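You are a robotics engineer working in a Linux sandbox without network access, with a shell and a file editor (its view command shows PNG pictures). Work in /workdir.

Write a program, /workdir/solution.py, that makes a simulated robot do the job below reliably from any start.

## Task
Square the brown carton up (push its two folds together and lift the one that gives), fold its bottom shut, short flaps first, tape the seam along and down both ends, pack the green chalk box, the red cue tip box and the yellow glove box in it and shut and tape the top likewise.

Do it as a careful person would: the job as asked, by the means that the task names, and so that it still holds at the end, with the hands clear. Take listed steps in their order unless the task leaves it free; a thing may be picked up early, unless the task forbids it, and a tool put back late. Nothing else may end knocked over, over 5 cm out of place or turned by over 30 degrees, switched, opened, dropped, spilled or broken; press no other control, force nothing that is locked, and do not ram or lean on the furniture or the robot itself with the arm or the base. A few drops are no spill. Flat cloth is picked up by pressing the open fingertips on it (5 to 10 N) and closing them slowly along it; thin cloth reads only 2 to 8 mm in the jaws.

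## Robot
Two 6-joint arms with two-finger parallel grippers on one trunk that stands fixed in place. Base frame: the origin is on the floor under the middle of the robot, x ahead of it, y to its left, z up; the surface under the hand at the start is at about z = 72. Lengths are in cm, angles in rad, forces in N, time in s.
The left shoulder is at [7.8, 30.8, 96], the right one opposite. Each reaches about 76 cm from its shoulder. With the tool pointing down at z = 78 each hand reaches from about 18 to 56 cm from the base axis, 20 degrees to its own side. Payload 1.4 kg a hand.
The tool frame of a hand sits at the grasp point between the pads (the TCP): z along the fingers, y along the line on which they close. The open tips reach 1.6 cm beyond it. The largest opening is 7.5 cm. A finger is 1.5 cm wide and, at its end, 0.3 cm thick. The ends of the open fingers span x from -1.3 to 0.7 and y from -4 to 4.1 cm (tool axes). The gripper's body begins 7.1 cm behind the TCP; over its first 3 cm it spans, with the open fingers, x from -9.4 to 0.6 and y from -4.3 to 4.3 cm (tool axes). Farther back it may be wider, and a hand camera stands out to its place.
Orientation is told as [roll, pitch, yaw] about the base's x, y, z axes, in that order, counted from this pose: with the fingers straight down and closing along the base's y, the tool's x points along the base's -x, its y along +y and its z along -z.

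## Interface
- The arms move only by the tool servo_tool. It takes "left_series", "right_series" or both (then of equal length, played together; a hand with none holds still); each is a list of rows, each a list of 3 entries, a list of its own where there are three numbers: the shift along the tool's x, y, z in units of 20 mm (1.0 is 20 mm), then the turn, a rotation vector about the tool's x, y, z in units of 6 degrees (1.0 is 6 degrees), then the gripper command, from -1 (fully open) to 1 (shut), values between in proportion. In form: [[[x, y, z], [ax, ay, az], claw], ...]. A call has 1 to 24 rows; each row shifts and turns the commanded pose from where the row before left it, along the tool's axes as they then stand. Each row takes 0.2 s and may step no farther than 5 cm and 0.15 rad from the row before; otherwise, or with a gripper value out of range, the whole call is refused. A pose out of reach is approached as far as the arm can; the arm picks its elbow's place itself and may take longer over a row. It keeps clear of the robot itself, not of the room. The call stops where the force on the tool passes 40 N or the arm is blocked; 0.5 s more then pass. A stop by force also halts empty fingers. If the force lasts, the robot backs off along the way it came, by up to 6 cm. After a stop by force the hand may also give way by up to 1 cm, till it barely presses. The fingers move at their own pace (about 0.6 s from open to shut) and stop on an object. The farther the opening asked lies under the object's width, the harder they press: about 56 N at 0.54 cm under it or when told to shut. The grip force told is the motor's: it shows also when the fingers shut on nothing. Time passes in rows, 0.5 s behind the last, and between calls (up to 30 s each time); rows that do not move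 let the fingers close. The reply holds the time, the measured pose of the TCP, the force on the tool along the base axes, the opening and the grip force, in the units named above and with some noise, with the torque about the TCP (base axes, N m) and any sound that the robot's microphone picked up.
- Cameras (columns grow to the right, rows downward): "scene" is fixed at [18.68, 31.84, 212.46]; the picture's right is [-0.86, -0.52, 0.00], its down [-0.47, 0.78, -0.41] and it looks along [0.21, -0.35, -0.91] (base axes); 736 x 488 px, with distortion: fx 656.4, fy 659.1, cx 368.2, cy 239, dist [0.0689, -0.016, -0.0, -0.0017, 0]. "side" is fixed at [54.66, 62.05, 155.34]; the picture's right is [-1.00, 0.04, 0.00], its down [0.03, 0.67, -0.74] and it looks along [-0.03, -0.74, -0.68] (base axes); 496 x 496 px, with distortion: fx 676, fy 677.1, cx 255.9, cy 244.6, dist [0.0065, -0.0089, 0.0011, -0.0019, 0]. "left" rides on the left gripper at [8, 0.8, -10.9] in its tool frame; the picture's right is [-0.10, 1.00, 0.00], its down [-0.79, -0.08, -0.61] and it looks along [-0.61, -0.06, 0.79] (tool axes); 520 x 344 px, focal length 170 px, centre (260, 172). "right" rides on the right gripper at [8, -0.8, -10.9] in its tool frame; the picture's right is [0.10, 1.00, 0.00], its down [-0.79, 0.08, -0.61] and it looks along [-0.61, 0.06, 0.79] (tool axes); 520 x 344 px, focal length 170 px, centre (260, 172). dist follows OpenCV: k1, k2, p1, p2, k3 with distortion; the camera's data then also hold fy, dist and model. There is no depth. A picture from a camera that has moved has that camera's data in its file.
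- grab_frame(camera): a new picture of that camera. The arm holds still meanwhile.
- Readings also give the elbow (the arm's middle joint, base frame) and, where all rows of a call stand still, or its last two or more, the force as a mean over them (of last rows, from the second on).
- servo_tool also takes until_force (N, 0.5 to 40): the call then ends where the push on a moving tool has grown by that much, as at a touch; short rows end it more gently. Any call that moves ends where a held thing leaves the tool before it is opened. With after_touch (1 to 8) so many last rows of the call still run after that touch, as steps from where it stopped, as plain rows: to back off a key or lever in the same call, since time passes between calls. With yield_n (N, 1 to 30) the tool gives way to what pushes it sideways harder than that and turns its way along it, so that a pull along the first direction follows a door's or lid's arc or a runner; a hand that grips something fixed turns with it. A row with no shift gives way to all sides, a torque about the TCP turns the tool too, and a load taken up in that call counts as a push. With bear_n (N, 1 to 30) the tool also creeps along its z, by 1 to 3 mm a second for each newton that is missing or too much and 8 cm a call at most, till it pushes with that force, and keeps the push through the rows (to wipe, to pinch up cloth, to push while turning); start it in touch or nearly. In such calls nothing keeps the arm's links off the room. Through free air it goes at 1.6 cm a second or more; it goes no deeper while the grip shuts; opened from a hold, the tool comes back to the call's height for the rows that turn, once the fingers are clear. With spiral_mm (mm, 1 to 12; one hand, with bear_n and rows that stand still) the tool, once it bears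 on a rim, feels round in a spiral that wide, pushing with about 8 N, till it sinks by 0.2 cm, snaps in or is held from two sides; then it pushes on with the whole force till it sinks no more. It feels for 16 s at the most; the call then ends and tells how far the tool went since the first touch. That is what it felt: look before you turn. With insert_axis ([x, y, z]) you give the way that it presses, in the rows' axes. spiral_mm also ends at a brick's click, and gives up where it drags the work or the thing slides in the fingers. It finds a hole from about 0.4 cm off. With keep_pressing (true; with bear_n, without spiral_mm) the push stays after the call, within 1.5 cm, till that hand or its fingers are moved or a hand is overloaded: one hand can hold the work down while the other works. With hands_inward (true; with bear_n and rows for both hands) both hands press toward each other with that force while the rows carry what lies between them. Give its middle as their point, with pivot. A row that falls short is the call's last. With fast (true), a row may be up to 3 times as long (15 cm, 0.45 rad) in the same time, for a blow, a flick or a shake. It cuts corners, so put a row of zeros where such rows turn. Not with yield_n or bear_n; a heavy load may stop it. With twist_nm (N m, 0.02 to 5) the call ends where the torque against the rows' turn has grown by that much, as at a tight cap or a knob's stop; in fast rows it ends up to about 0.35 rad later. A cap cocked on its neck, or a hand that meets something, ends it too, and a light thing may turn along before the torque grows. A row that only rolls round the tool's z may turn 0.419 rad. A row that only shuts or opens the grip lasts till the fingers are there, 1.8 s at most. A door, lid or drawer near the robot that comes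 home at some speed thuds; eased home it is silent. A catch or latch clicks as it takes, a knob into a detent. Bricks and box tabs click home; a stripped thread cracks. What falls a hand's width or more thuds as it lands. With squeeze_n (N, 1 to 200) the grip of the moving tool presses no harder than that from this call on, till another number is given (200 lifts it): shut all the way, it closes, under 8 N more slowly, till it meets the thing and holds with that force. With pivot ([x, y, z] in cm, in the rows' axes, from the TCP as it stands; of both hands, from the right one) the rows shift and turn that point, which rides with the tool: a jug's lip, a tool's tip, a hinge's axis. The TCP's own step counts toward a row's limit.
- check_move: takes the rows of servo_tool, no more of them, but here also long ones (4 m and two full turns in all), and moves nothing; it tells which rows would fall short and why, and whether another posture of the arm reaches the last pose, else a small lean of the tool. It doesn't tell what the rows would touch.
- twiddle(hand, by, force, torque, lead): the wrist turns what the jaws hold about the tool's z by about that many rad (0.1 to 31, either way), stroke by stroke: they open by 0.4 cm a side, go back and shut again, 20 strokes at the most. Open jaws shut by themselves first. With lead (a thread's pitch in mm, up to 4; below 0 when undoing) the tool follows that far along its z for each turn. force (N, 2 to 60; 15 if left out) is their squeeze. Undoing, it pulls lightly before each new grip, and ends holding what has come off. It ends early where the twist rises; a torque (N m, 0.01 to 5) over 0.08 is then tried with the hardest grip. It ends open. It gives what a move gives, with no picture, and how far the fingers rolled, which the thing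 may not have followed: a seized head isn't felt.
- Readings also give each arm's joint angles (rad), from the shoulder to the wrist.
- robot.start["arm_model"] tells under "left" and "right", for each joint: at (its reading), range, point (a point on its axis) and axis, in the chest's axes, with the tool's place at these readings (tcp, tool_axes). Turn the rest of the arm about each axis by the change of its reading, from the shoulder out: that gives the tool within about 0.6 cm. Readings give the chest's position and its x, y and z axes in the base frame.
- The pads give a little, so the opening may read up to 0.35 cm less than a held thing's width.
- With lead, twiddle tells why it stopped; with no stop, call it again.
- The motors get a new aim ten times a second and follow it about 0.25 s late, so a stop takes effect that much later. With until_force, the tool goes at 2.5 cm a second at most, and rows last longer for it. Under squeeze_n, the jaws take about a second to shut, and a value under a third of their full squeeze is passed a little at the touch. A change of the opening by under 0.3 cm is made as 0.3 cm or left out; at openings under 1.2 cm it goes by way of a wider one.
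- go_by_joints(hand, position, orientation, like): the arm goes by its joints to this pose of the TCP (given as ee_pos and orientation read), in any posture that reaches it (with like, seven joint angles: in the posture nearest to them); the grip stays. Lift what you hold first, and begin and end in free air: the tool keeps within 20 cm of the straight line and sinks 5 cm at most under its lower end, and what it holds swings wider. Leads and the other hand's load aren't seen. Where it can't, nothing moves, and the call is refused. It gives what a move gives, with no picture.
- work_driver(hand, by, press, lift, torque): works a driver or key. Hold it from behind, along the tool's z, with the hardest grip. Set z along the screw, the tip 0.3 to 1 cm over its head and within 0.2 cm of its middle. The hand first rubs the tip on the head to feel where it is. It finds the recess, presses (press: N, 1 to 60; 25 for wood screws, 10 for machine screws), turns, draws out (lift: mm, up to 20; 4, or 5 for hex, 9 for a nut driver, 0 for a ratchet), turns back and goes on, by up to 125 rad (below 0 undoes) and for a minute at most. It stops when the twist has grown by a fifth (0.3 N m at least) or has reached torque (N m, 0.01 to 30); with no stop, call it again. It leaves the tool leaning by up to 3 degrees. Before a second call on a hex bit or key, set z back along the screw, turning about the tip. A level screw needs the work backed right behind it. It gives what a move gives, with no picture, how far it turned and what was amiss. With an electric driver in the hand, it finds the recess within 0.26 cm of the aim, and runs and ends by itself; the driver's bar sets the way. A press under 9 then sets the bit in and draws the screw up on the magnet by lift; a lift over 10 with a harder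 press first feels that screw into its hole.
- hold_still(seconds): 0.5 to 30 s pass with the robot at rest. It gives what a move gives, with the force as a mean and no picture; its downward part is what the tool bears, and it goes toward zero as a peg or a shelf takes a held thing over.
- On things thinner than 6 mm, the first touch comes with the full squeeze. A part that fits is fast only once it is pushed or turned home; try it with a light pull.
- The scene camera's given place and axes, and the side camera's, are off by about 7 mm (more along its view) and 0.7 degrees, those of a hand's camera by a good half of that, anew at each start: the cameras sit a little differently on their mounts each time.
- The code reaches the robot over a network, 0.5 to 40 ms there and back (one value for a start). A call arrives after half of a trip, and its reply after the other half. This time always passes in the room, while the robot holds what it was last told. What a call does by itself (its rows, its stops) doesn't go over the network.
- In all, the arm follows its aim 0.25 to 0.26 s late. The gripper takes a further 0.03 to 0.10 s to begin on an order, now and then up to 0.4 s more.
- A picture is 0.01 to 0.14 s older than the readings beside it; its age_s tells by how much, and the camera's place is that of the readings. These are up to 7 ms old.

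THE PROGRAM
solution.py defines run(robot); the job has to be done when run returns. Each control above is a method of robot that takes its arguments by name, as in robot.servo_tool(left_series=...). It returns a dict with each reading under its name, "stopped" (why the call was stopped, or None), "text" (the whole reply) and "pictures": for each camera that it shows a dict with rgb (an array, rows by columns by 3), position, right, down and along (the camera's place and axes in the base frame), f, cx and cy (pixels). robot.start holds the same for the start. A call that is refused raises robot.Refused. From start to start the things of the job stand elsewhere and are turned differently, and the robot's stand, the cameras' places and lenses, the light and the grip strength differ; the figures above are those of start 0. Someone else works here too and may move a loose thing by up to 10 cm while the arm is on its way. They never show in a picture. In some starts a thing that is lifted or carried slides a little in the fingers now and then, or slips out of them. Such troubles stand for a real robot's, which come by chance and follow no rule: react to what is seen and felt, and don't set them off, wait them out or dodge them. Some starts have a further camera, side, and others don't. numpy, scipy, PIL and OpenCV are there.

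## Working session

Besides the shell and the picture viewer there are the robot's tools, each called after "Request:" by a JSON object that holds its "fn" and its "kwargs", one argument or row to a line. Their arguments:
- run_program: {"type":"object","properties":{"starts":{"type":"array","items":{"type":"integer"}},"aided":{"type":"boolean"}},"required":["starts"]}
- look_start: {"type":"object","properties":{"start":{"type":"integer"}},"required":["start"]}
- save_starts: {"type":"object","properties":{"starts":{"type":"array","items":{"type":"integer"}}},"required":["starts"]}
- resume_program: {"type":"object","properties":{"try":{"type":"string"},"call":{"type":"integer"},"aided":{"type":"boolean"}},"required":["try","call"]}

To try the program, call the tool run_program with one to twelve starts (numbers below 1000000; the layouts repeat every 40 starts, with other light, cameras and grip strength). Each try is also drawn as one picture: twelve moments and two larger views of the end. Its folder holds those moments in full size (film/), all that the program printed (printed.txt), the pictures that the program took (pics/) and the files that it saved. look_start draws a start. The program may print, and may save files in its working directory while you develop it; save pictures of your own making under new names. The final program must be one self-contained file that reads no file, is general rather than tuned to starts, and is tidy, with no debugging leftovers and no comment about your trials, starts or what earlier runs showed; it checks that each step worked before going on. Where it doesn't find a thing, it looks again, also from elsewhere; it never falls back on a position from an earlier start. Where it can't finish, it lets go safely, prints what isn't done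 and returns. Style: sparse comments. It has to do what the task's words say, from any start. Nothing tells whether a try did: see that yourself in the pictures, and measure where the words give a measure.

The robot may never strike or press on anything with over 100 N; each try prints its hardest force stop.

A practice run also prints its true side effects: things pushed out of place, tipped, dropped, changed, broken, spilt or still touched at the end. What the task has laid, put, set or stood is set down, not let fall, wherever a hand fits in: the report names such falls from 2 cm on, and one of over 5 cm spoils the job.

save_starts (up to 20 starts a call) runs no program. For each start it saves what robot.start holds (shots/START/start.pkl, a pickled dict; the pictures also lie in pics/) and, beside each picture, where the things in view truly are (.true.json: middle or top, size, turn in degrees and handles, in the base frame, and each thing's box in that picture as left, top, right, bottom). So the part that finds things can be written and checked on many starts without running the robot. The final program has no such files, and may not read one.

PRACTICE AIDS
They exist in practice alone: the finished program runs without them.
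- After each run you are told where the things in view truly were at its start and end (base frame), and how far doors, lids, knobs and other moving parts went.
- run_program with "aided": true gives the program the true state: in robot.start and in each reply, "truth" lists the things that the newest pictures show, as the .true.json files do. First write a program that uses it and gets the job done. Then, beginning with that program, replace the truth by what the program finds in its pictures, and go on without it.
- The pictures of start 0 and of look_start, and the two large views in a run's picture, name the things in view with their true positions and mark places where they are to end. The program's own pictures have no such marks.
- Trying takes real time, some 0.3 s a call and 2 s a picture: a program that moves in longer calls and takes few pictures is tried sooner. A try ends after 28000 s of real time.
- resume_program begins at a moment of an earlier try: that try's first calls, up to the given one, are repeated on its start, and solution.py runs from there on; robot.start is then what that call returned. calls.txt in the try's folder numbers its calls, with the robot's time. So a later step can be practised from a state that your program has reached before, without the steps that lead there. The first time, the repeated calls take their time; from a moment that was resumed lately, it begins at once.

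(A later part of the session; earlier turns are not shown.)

```bash
cd /workdir; ls; wc -l src/*.py dev/*.py
```

```text
__pycache__
dev
pics
runs
shots
solution.py
src
start0
state
tab.py
v
   294 src/a_geo.py
   229 src/b_arm.py
   131 src/c_see.py
   181 src/d_fit.py
   142 src/e_things.py
   524 src/f_steps.py
   132 src/g_bench.py
   395 src/h_job.py
    10 dev/acc.py
    49 dev/an.py
   133 dev/arm.py
    88 dev/ba.py
     3 dev/build.py
    15 dev/caltest.py
    48 dev/cap.py
    25 dev/chroma.py
    12 dev/clear.py
    63 dev/dry.py
     7 dev/ed.py
    32 dev/errfit.py
    31 dev/fake.py
    33 dev/fake2.py
    27 dev/guardfit.py
    22 dev/keepfit.py
    24 dev/keepfit2.py
    19 dev/keepfit3.py
    17 dev/keepfit4.py
    21 dev/keepfit5.py
    44 dev/kin.py
    14 dev/lay2.py
     9 dev/layouts.py
    64 dev/lib.py
    16 dev/logw.py
    18 dev/mont.py
   105 dev/plan.py
    72 dev/rich.py
     9 dev/rlog.py
    31 dev/seetest.py
    79 dev/sfm.py
   195 dev/steps.py
   101 dev/tail.py
    30 dev/util.py
    20 dev/wmap.py
  3514 total
```

```bash
cd /workdir; cat src/a_geo.py src/b_arm.py
```

```text
"""Square up a flat carton, tape its bottom, pack three boxes in it and tape its top."""
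import copy
import re
from collections import namedtuple

import cv2
import numpy as np
from numpy.linalg import norm
from scipy.optimize import minimize
from scipy.sparse import coo_matrix
from scipy.sparse.csgraph import connected_components, dijkstra
from scipy.spatial.transform import Rotation

DEG = np.pi / 180
X, Y, Z = np.eye(3)
TABLE = 72.0
HANDS = ('left', 'right')
OTHER = {'left': 'right', 'right': 'left'}


class Trouble(Exception):
    """A step has not worked."""


# ---------------------------------------------------------------- geometry

def vec(*values):
    return np.array(values, float)


def unit(v):
    return v / norm(v, axis=-1, keepdims=True)


def wrap(angle, period=360):
    return (angle + period / 2) % period - period / 2


def heading(degrees):
    return tilted(X, Y, degrees)


def bearing(v):
    return np.arctan2(v[..., 1], v[..., 0]) / DEG


def spin(axis, angle):
    i, j = (axis + 1) % 3, (axis + 2) % 3
    M = np.zeros(np.shape(angle) + (3, 3))
    M[..., axis, axis] = 1
    M[..., i, i] = M[..., j, j] = np.cos(angle)
    M[..., j, i] = np.sin(angle)
    M[..., i, j] = -np.sin(angle)
    return M


def turn(axis, degrees):
    return Rotation.from_rotvec(axis * np.asarray(degrees)[..., None] * DEG).as_matrix()


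def apply(R, v):
    return (R @ v[..., None])[..., 0]


def tilted(start, toward, degrees):
    angle = np.asarray(degrees)[..., None] * DEG
    return np.cos(angle) * start + np.sin(angle) * toward


def combinations(*choices):
    return [column.ravel() for column in np.meshgrid(*choices, indexing='ij')]


def rotvec(R):
    return Rotation.from_matrix(R).as_rotvec()


def frame(z, x=None, y=None):
    z = unit(z)
    y = unit(np.cross(z, np.cross(y, z) if x is None else x))
    return np.stack(np.broadcast_arrays(np.cross(y, z), y, z), -1)


def cone(axis, leans, rolls=16):
    """Tool orientations whose z leans from the axis by the given angles, in all directions and rolls."""
    base, found = frame(axis, x=vec(1, .01, .02)), []
    for lean in leans:
        for way in np.linspace(0, 360, max(1, round(24 * np.sin(lean * DEG))), endpoint=False):
            found.append(base @ turn(heading(way), lean) @ spin(2, np.arange(rolls) * 2 * np.pi / rolls))
    return np.concatenate(found)


def near(R, most):
    """Orientations within so many degrees of R, and what share of that each is off."""
    grid = np.transpose(combinations(*[np.linspace(-1, 1, 9)] * 3))
    grid = grid[norm(grid, axis=1) <= 1]
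    return R @ turn(grid, most), norm(grid, axis=1)


def place(P, R, points):
    return P[..., None, :] + points @ np.swapaxes(R, -1, -2)


def block(middle, a, b, c):
    """A box given by its middle and three half edges."""
    return np.array([middle, a, b, c], float)


SIGNS = np.array([[1, i, j, k] for i in (-1, 1) for j in (-1, 1) for k in (-1, 1)], float)


def distance(points, blocks):
    """From each point to the nearest block; below zero inside one."""
    flat = points.reshape(-1, 3).T.astype(np.float32)
    best = np.full(flat.shape[1], 99, np.float32)
    for b in np.asarray(blocks, np.float32):
        half = norm(b[1:], axis=1, keepdims=True)
        d = abs(b[1:] / half @ (flat - b[0][:, None])) - half
        best = np.minimum(best, np.sqrt((np.maximum(d, 0) ** 2).sum(0)) + np.minimum(d.max(0), 0))
    return best.reshape(points.shape[:-1])


# ---------------------------------------------------------------- the arms' model

SIDE = {'left': -1, 'right': 1}
BASE = {h: vec(6, -30 * SIDE[h], 96) for h in HANDS}
LOW = vec(-1.6, -1.536, .035, -1.536, .035, -2.059)
HIGH = vec(1.35, 2.059, 3.054, 1.536, 3.107, 2.059)
# Set by the calibration: true less read joint angles, and how far each arm's base lies from its place.
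OFFSET = {h: np.zeros(6) for h in HANDS}
SHIFT = {h: np.zeros(3) for h in HANDS}
STIFFNESS = vec(80, 80, 80, 10, 10, 10)
FRICTION = vec(.42, .9, .65, .7, .6, .6) * DEG
FRICTION_LOADED = vec(.4, 1., 1.2, 1.3, 1.2, 1.3) * DEG
UPPER, FORE, WRIST, TOOL = 26.4, vec(24.5, 0, 6), 7.4, vec(4.4, 0, 16.63)
AHEAD = spin(1, np.pi / 2)
TIP = vec(-.1, 0, 1.6)
PLATE = block(vec(-5.3, 0, 82.6), 20 * X, 42 * Y, 2.3 * Z)
TRUNK = [PLATE] + [block(BASE[h] - 5.6 * Z, 3.3 * X, 3.3 * Y, 10 * Z) for h in HANDS]
TOP = block(vec(0, 0, TABLE - 50), 300 * X, 300 * Y, 50 * Z)

# Balls (x, y, z, radius) round the robot's parts.
HAND_BALLS = vec([0, 0, 0, 1.2], [-1.5, 0, -3.5, 2.5], [-2, 2, -8, 2.6], [-2, -2, -8, 2.6], [-7, 2, -8, 2.6],
                 [-7, -2, -8, 2.6], [-4.4, 0, -12.5, 3.2], [8, 0, -10.9, 2.6], [4, 0, -10, 2.6])
FORE_BALLS = vec([0, 0, 0, 5.5], [3.5, 0, 3.5, 4.6], [10, 0, 5.5, 4.6], [15, 0, 6.5, 4], [19.5, 0, 7, 4],
                 [24.5, 0, 6, 5.5])
WRIST_BALLS = vec([3.7, 0, 4.4, 3.9], [7.7, 0, 6.8, 3.7], [7, 0, -.3, 3.4])
UPPER_BALLS = vec([0, 0, -8, 4], [0, 0, -15, 4])
GUARD_FINGER = vec([-.4, 0, .3, 0], [-.3, .5, -2.7, 0], [-.3, 1.6, -5.6, 0], [-4.8, 1.6, -5.5, 0], [-8.4, 1.4, -6, 0])
GUARD_BODY = vec([-7.9, 3.1, -7.8, 0], [-.7, 2.9, -7.2, 0], [-3.6, 3, -8.1, 0], [8.9, .9, -12.3, 0], [3, .7, -12.6, 0],
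                 [-4.4, 0, -16.63, 2.2])
BODY_BALLS = vec(*([x, y, -8.6, 1.6] for x in (-7.9, -4.4, -.9) for y in (-2.8, 0, 2.8)), [-4.4, 0, -12.5, 3.3],
                 [8, .6, -11.2, 1.8], [8, -.6, -11.2, 1.8], [5.3, 0, -11.2, 1], [2.6, 0, -11.2, 1])
FINGER_BALLS = vec([.3, .15, 1.3, .3], [-.7, .15, 1.3, .3], [.2, .3, -.4, .4], [0, .45, -2.2, .55], [0, .55, -4, .65],
                   [0, .65, -5.8, .75], [-1.9, .3, 0, .4], [-3.2, .4, -1.4, .5], [-4.5, .45, -2.7, .55],
                   [-6.5, .55, -3.6, .65], [-8.7, .6, -4.6, .7], [-8.7, .65, -6.3, .75])
NOTHING = np.zeros((0, 4))

Chain = namedtuple('Chain', 'P R turret upper fore wrist shoulder elbow bend cuff')


def chain(h, Q):
    g, q = SIDE[h], np.moveaxis(Q, -1, 0)
    turret, pitch = spin(2, g * q[0]), q[1] + q[2] - np.pi / 2
    upper, fore, wrist = (turret @ spin(1, a) for a in (q[1], pitch, pitch + q[3]))
    shoulder = BASE[h] + SHIFT[h] + 2 * turret[..., 0]
    elbow = shoulder + UPPER * upper[..., 2]
    bend = elbow + fore @ FORE
    cuff = bend + WRIST * wrist[..., 0]
    R = wrist @ spin(2, -g * (q[4] - np.pi / 2)) @ spin(0, g * q[5]) @ AHEAD
    return Chain(cuff + R @ TOOL, R, turret, upper, fore, wrist, shoulder, elbow, bend, cuff)


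def slack(h, Q):
    return np.minimum(Q - OFFSET[h] - LOW, HIGH - Q + OFFSET[h]).min(-1)


def limited(h, Q, margin=0):
    return np.clip(Q, LOW + OFFSET[h] + margin, HIGH + OFFSET[h] - margin)


def joints(h, P, R):
    """Inverse kinematics: the joint angles, and the margin (rad) to their limits and to full stretch."""
    g, fore = SIDE[h], norm(FORE)
    W = P - R @ TOOL - BASE[h] - SHIFT[h]
    swing = np.arctan2(W[..., 1], W[..., 0])
    N = spin(2, -swing) @ R @ AHEAD.T
    yaw, roll = np.arcsin(np.clip(N[..., 1, 0], -1, 1)), np.arctan2(-N[..., 1, 2], N[..., 1, 1])
    pitch = (np.arctan2(-N[..., 2, 0], N[..., 0, 0]) + 2) % (2 * np.pi) - 2
    r, z = np.hypot(W[..., 0], W[..., 1]) - 2 - WRIST * np.cos(pitch), W[..., 2] + WRIST * np.sin(pitch)
    span = np.hypot(r, z)
    knee = np.arccos(np.clip((span ** 2 - UPPER ** 2 - fore ** 2) / (2 * UPPER * fore), -1, 1))
    lift = np.arctan2(r, z) - np.arctan2(fore * np.sin(knee), UPPER + fore * np.cos(knee))
    knee = knee + np.arctan2(FORE[2], FORE[0])
    Q = np.stack([g * swing, lift, knee, pitch - lift - knee + np.pi / 2, np.pi / 2 - g * yaw, g * roll], -1)
    return Q, np.minimum(slack(h, Q), (UPPER + fore - span) / 8)


def spring(h, c, force, moment=0):
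    """How far the soft joints must be led ahead for the tool to exert a force and a moment about the TCP."""
    y = c.turret[..., 1]
    axes = np.stack([SIDE[h] * c.turret[..., 2], y, y, y, -SIDE[h] * c.wrist[..., 2], SIDE[h] * c.R[..., 2]], -2)
    arms = c.P[..., None, :] - np.stack([BASE[h] + 0 * c.P, c.shoulder, c.elbow, c.bend, c.cuff, c.cuff], -2)
    torques = np.cross(arms / 100, force[..., None, :]) + (moment + 0 * force)[..., None, :]
    return (axes * torques).sum(-1) / STIFFNESS


def balls(P, R, local):
    centres = place(P, R, local[:, :3])
    return np.concatenate([centres, np.broadcast_to(local[:, 3:], centres.shape[:-1] + (1,))], -1)


def links(c):
    return np.concatenate([balls(c.elbow, c.fore, FORE_BALLS), balls(c.bend, c.wrist, WRIST_BALLS),
                           balls(c.elbow, c.upper, UPPER_BALLS)], -2)


def hull(c, held=NOTHING):
    return np.concatenate([balls(c.P, c.R, np.vstack([HAND_BALLS, held])), links(c)], -2)


def skin(c, opening, held=NOTHING):
    finger = FINGER_BALLS + [0, opening / 2, 0, 0]
    return balls(c.P, c.R, np.vstack([finger, finger * [1, -1, 1, 1], BODY_BALLS, held]))


def room(B, blocks):
    return (distance(B[..., :3], blocks) - B[..., 3]).min(-1)


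def apart(A, B):
    gaps = norm(A[..., :, None, :3] - B[..., None, :, :3], axis=-1) - A[..., :, None, 3] - B[..., None, :, 3]
    return gaps.min((-1, -2))


def guard(h, Q, opening):
    """The room left before the robot, going by its readings, refuses to come nearer to its own trunk."""
    c, half = chain(h, Q - OFFSET[h]), np.vstack([GUARD_FINGER + [0, opening / 2, 0, 0], GUARD_BODY])
    hand = balls(c.P - SHIFT[h], c.R, np.vstack([half, half[:-1] * [1, -1, 1, 1]]))
    return np.minimum(room(hand, TRUNK), distance(c.bend - SHIFT[h], [PLATE]) - 3.3) - 3.6


def tcp(point, R, push=None):
    """The TCP that puts the fingertips at a point; with a push, the corner of them that leads."""
    if push is None:
        return point - R @ TIP
    lead = np.clip(4 * apply(np.swapaxes(R, -1, -2), unit(push)), -1, 1) * [.75, .3, 0]
    return point - apply(R, lead + TIP)


Stage = namedtuple('Stage', 'P R blocks opening force held', defaults=(0, 0 * Z, NOTHING))
Options = namedtuple('Options', 'index room cost hulls')


def worth(spare):
    return np.minimum(spare, 2.5) + 30 * np.minimum(spare - .3, 0)


def rate(h, stages, cost=0, keep=60):
    """Rank candidate hand poses (the first axis of each stage) by cost and by the least room they leave."""
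    n = max(len(s.P) if s.P.ndim > 1 else 1 for s in stages)
    found = [joints(h, np.broadcast_to(s.P, (n, 3)), np.broadcast_to(s.R, (n, 3, 3))) for s in stages]
    index, cost = np.arange(n), cost + np.zeros(n)
    spare = np.minimum(3, 10 * np.min([margin for _, margin in found], 0))

    def prune(most):
        order = np.argsort(cost[index] - worth(spare))[:most]
        order = order[spare[order] > min(0, spare.max() - .5)]
        return index[order], spare[order]

    led = []
    index, spare = prune(n)
    for s, (Q, _) in zip(stages, found):
        led.append(Q.copy())
        if s.force.any():
            led[-1][index] += spring(h, chain(h, Q[index]), s.force)
            spare = np.minimum(spare, np.minimum(10 * slack(h, led[-1][index]), guard(h, led[-1][index], s.opening)) + .5)
        spare = np.minimum(spare, guard(h, Q[index], s.opening))
    for s, (Q, _) in zip(stages, found):
        index, spare = prune(1500)
        c = chain(h, Q[index])
        spare = np.minimum(spare, np.minimum(room(links(c), s.blocks), 3 * room(skin(c, s.opening, s.held), s.blocks)))
    index, spare = prune(keep)
    return Options(index, spare, cost[index], [hull(chain(h, Q[index]), s.held) for s, Q in zip(stages, led)])


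def pair(first, second, together):
    """The best two options and their room, given which of their stages happen together."""
    gap = np.min([apart(first.hulls[i][:, None], second.hulls[j][None]) for i, j in together], 0)
    a, b = first.room[:, None], second.room[None]
    spare = np.minimum(gap - 1, np.minimum(a, b))
    value = worth(spare) + .1 * (a + b) + .03 * np.minimum(gap, 8) - first.cost[:, None] - second.cost
    i, j = np.unravel_index(value.argmax(), value.shape)
    return first.index[i], second.index[j], spare[i, j]
# ---------------------------------------------------------------- motion

Way = namedtuple('Way', 'p R opening force at', defaults=(None,) * 5)
Load = namedtuple('Load', 'weight centre balls')
EMPTY = Load(0, 0 * Z, NOTHING)


class Arms:
    """Moves the hands in true coordinates, allowing for joint offsets, friction, loads and pushes."""

    def __init__(self, robot):
        self.robot, self.read, self.heard = robot, dict(robot.start), []
        self.load = {h: EMPTY for h in HANDS}
        self.opening = {h: self.read[h + '_opening'] for h in HANDS}
        self.sent, self.aim, self.drag, self.wrench, self.unsure = {}, {}, {}, {}, {}
        for h in HANDS:
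            self.reset(h)

    def angles(self, h):
        return np.delete(self.read[h + '_joint angles'], 2) + OFFSET[h]

    def reset(self, h):
        self.sent[h], self.aim[h] = self.angles(h) - OFFSET[h], self.angles(h)
        self.drag[h], self.wrench[h], self.unsure[h] = np.zeros(6), np.zeros(6), True

    def correct(self, h, offset, shift):
        self.aim[h] = self.aim[h] + offset
        OFFSET[h], SHIFT[h] = OFFSET[h] + offset, SHIFT[h] + shift

    def pose(self, h):
        return chain(h, self.angles(h))[:2]

    def goal(self, h):
        return chain(h, self.aim[h])[:2]

    def hull(self, h):
        return hull(chain(h, self.angles(h)), self.load[h].balls)

    def width(self, h):
        return self.read[h + '_opening']

    def note(self, reply):
        self.read.update({k: v for k, v in reply.items() if k != 'pictures'})
        self.heard += [sound.strip() for sound in str(reply.get('heard') or '').split(',') if sound]

    def wait(self, seconds):
        self.note(self.robot.hold_still(seconds=seconds))

    def lead(self, h, Q, opening, wrenches):
        """The joint commands under which the arm comes to the true angles Q and exerts the wrenches."""
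        c, load, drags = chain(h, Q), self.load[h], []
        for step in np.diff(np.vstack([self.aim[h], Q]), axis=0):
            drags.append(np.clip((drags[-1] if drags else self.drag[h]) + step / (.3 * DEG), -1, 1))
        weight = load.weight * Z
        free = Q + (FRICTION_LOADED if load.weight > 2 else FRICTION) * drags
        free += spring(h, c, weight + 0 * c.P, np.cross(c.R @ load.centre / 100, weight))
        tries = free + np.linspace(1, 0, 11)[:, None, None] * spring(h, c, wrenches[:, :3], wrenches[:, 3:])
        tries = limited(h, tries, .01)
        allowed = guard(h, tries, opening) > 0
        allowed[-1] = True
        return tries[allowed.argmax(0), np.arange(len(Q))] - OFFSET[h], drags[-1]

    def play(self, tracks, **options):
        """Run tracks of (true joint angles, opening, wrench), one a hand."""
        tracks = {h: [np.array(column) for column in zip(*track)] for h, track in tracks.items()}
        led, needs = {}, []
        for h, (Q, openings, wrenches) in tracks.items():
            commands, self.drag[h] = self.lead(h, Q, openings.max(), wrenches)
            led[h] = np.vstack([self.sent[h], commands])
            c = chain(h, led[h])
            needs += [norm(np.diff(c.P, axis=0), axis=1) / 4.5,
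                      norm(rotvec(np.swapaxes(c.R[:-1], 1, 2) @ c.R[1:]), axis=1) / .135]
        parts = np.maximum(np.ceil(np.max(needs, 0)), 1).astype(int)
        steps = [(i, (k + 1) / n) for i, n in enumerate(parts) for k in range(n)]
        for first in range(0, len(steps), 24):
            batch, rows, sent = steps[first:first + 24], {}, {}
            for h, (_, openings, _) in tracks.items():
                sent[h] = np.array([self.sent[h]] + [led[h][i] * (1 - u) + led[h][i + 1] * u for i, u in batch])
                c = chain(h, sent[h])
                back = np.swapaxes(c.R[:-1], 1, 2)
                shifts = (back @ np.diff(c.P, axis=0)[..., None])[..., 0] / 2
                turns = rotvec(back @ c.R[1:]) / (6 * DEG)
                rows[h + '_series'] = [[s.tolist(), t.tolist(), float(np.clip(1 - openings[i] / 3.75, -1, 1))]
                                       for s, t, (i, _) in zip(shifts, turns, batch)]
            try:
                reply = self.robot.servo_tool(**rows, **options)
            except self.robot.Refused as refusal:
                raise Trouble(str(refusal))
            self.note(reply)
            why = reply['stopped'] or next((f'{key}: {reply[key]}' for key in reply if 'out of reach' in key), '')
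            row = re.search(r'row (\d+)', why)
            done = min(int(row[1]), len(batch)) if row else len(batch)
            end = batch[done - 1][0]
            for h, (Q, openings, wrenches) in tracks.items():
                self.sent[h], self.aim[h] = sent[h][done], Q[end]
                self.opening[h], self.wrench[h] = openings[end], wrenches[end]
                if reply['stopped'] and f'({OTHER[h]} hand)' not in why:
                    self.reset(h)
                elif why:
                    self.sent[h], self.unsure[h] = sent[h][done - 1:done + 1].mean(0), True
            if 'left the tool' in why and not any(self.load[h].weight for h in tracks):
                return self.play({h: list(zip(*track))[end:] for h, track in tracks.items()}, **options)
            if why:
                raise Trouble(why)

    def move(self, step=2.5, swing=.09, rows=1, squeeze=None, **hands):
        """Lead hands in straight lines through ways; what a way leaves out stays as it is."""
        hands = {h: [ways] if isinstance(ways, Way) else ways for h, ways in hands.items()}
        now = {h: (*self.goal(h), self.opening[h], self.wrench[h]) for h in hands}
        tracks = {h: [] for h in hands}
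        for i in range(max(map(len, hands.values()))):
            then, count = {}, rows
            for h, ways in hands.items():
                way = ways[i] if i < len(ways) else Way()
                p, R, opening = (old if new is None else new for old, new in zip(now[h], way[:3]))
                wrench = now[h][3]
                if way.force is not None:
                    wrench = np.r_[way.force, np.cross(0 * Z if way.at is None else way.at - p, way.force) / 100]
                then[h] = p, R, opening, wrench
                count = max(count, norm(p - now[h][0]) / step, norm(rotvec(now[h][1].T @ R)) / swing,
                            norm((wrench - now[h][3])[:3]) / 1.5, norm((wrench - now[h][3])[3:]) / .3)
            count = int(np.ceil(count - 1e-6))
            u = np.arange(1, count + 1)[:, None] / count
            for h in hands:
                (p0, R0, _, w0), (p1, R1, opening, w1) = now[h], then[h]
                Q = joints(h, p0 + (p1 - p0) * u, R0 @ Rotation.from_rotvec(rotvec(R0.T @ R1) * u).as_matrix())[0]
                if norm(chain(h, Q[-1]).P - p1) > 3 or slack(h, Q).min() < -.15:
                    raise Trouble(f'the {h} hand cannot reach')
                tracks[h] += [(limited(h, q), opening, w0 + (w1 - w0) * k) for q, k in zip(Q, u)]
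            now = then
        self.play(tracks, **({} if squeeze is None else {'squeeze_n': squeeze}))

    def grip(self, h, opening, squeeze=200):
        self.move(rows=4 if opening else 7, squeeze=squeeze, **{h: Way(opening=opening)})

    def settle(self, h):
        """After a stop the pose that the robot holds as its command is not known; name it anew."""
        self.reset(h)
        c = chain(h, self.sent[h])
        try:
            self.note(self.robot.go_by_joints(
                hand=h, position=(c.P - SHIFT[h]).tolist(), like=np.insert(self.sent[h], 2, 0).tolist(),
                orientation=Rotation.from_matrix(c.R * [-1, 1, -1]).as_euler('xyz').tolist()))
            self.unsure[h] = False
        except self.robot.Refused:
            pass

    def glide(self, **routes):
        """Follow routes of joint angles through free air; hands given together arrive together."""
        fine, count = {}, 1
        for h, route in routes.items():
            if self.unsure[h]:
                self.settle(h)
            points = np.vstack([self.aim[h]] + list(route))
            Q = np.vstack([np.linspace(a, b, 20) for a, b in zip(points, points[1:])])
            c = chain(h, Q)
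            pace = np.max([norm(np.diff(c.P, axis=0), axis=1) / 3.6, abs(np.diff(Q, axis=0)).max(1) / .11,
                           norm(rotvec(np.swapaxes(c.R[:-1], 1, 2) @ c.R[1:]), axis=1) / .11], 0)
            fine[h] = Q, np.r_[0, np.cumsum(pace + 1e-9)] * (1.25 if self.load[h].weight else 1)
            count = max(count, int(np.ceil(fine[h][1][-1])))
        u = np.r_[np.arange(1, count) / count, 1 - .35 / count, 1]
        self.play({h: [(q, self.opening[h], np.zeros(6)) for q in np.transpose([np.interp(u * t[-1], t, j) for j in Q.T])]
                   for h, (Q, t) in fine.items()})

    def route(self, h, goal, blocks, other, opening, seed):
        """Joint angles that lead to the goal, and by how much they lack the room that is wanted."""
        rng, start, held, weights = np.random.default_rng(seed), self.aim[h], self.load[h].balls, vec(1.5, 1.5, 1.2, .8, .8, .4)
        blocks = list(blocks) + [TOP]

        def clear(Q):
            c = chain(h, Q)
            body = np.concatenate([skin(c, opening, held), links(c)], -2)
            return np.stack([room(body, blocks), np.minimum(guard(h, Q, opening), room(body, [PLATE])) + 1,
                             apart(hull(c, held), other) - .5], -1)

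        ends = clear(np.array([start, goal])) - .3

        def lack(Q):
            eased = [e + 5 * norm((Q - q) * weights, axis=-1)[..., None] for e, q in zip(ends, (start, goal))]
            return np.maximum(np.minimum(3, np.minimum(*eased)) - clear(Q), 0).max(-1)

        nodes = []
        for q, far in ((start, goal), (goal, start)):
            c, size = chain(h, q), rng.uniform(.2, 1, (120, 1))
            shifts = size * (5 * rng.normal(size=(120, 3)) + 7 * Z - rng.uniform(0, 12, (120, 1)) * c.R[:, 2])
            near = joints(h, c.P + shifts, np.broadcast_to(c.R, (120, 3, 3)))[0]
            nodes.append(near + (far - q) * rng.uniform(0, .6, (120, 6)) * (rng.random((120, 1)) < .5))
        between = start + (goal - start) * rng.random((160, 6)) + rng.normal(size=(160, 6)) * [.25, .2, .3, .3, .25, .2]
        nodes = limited(h, np.vstack(nodes + [between - rng.random((160, 1)) * [0, .5, .2, 0, 0, 0]]), .08)
        nodes = np.vstack([start, goal, nodes[np.argsort(lack(nodes) + .01 * rng.random(len(nodes)))[:130]]])
        length = norm((nodes[:, None] - nodes) * weights, axis=-1)
        cost, known, best = length + .1, {}, (np.inf, None, None)
        for _ in range(120):
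            before, path = dijkstra(cost, indices=1, return_predecessors=True)[1], [0]
            while path[-1] != 1:
                path.append(before[path[-1]])
            edges = list(zip(path, path[1:]))
            fresh = [e for e in edges if e not in known]
            for i, j in fresh:
                known[i, j] = known[j, i] = lack(np.linspace(nodes[i], nodes[j], int(length[i, j] * 16) + 3)).max()
                cost[i, j] = cost[j, i] = length[i, j] + .1 + 4 * known[i, j]
            total = sum(cost[e] for e in edges)
            if total < best[0]:
                best = total, nodes[path[1:]], max(known[e] for e in edges)
            if not fresh:
                break
        return best[1:]

    def travel(self, h, goal, blocks, opening=None):
        """Go through free air to a way, or to joint angles."""
        if isinstance(goal, Way):
            opening, (goal, margin) = goal.opening, joints(h, goal.p, goal.R)
            if margin < -.03:
                raise Trouble(f'the {h} hand cannot reach')
        opening = self.opening[h] if opening is None else opening
        why = 'no free way'
        for seed in range(3):
            route, lack = self.route(h, limited(h, goal), blocks, self.hull(OTHER[h]),
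                                     max(opening, self.width(h)), seed)
            if lack < 1.6 + .4 * seed:
                self.opening[h] = opening
                try:
                    return self.glide(**{h: route})
                except Trouble as trouble:
                    why = str(trouble)
                    if 'out of reach' not in why:
                        raise
        raise Trouble(f'{h} hand: {why}')
```

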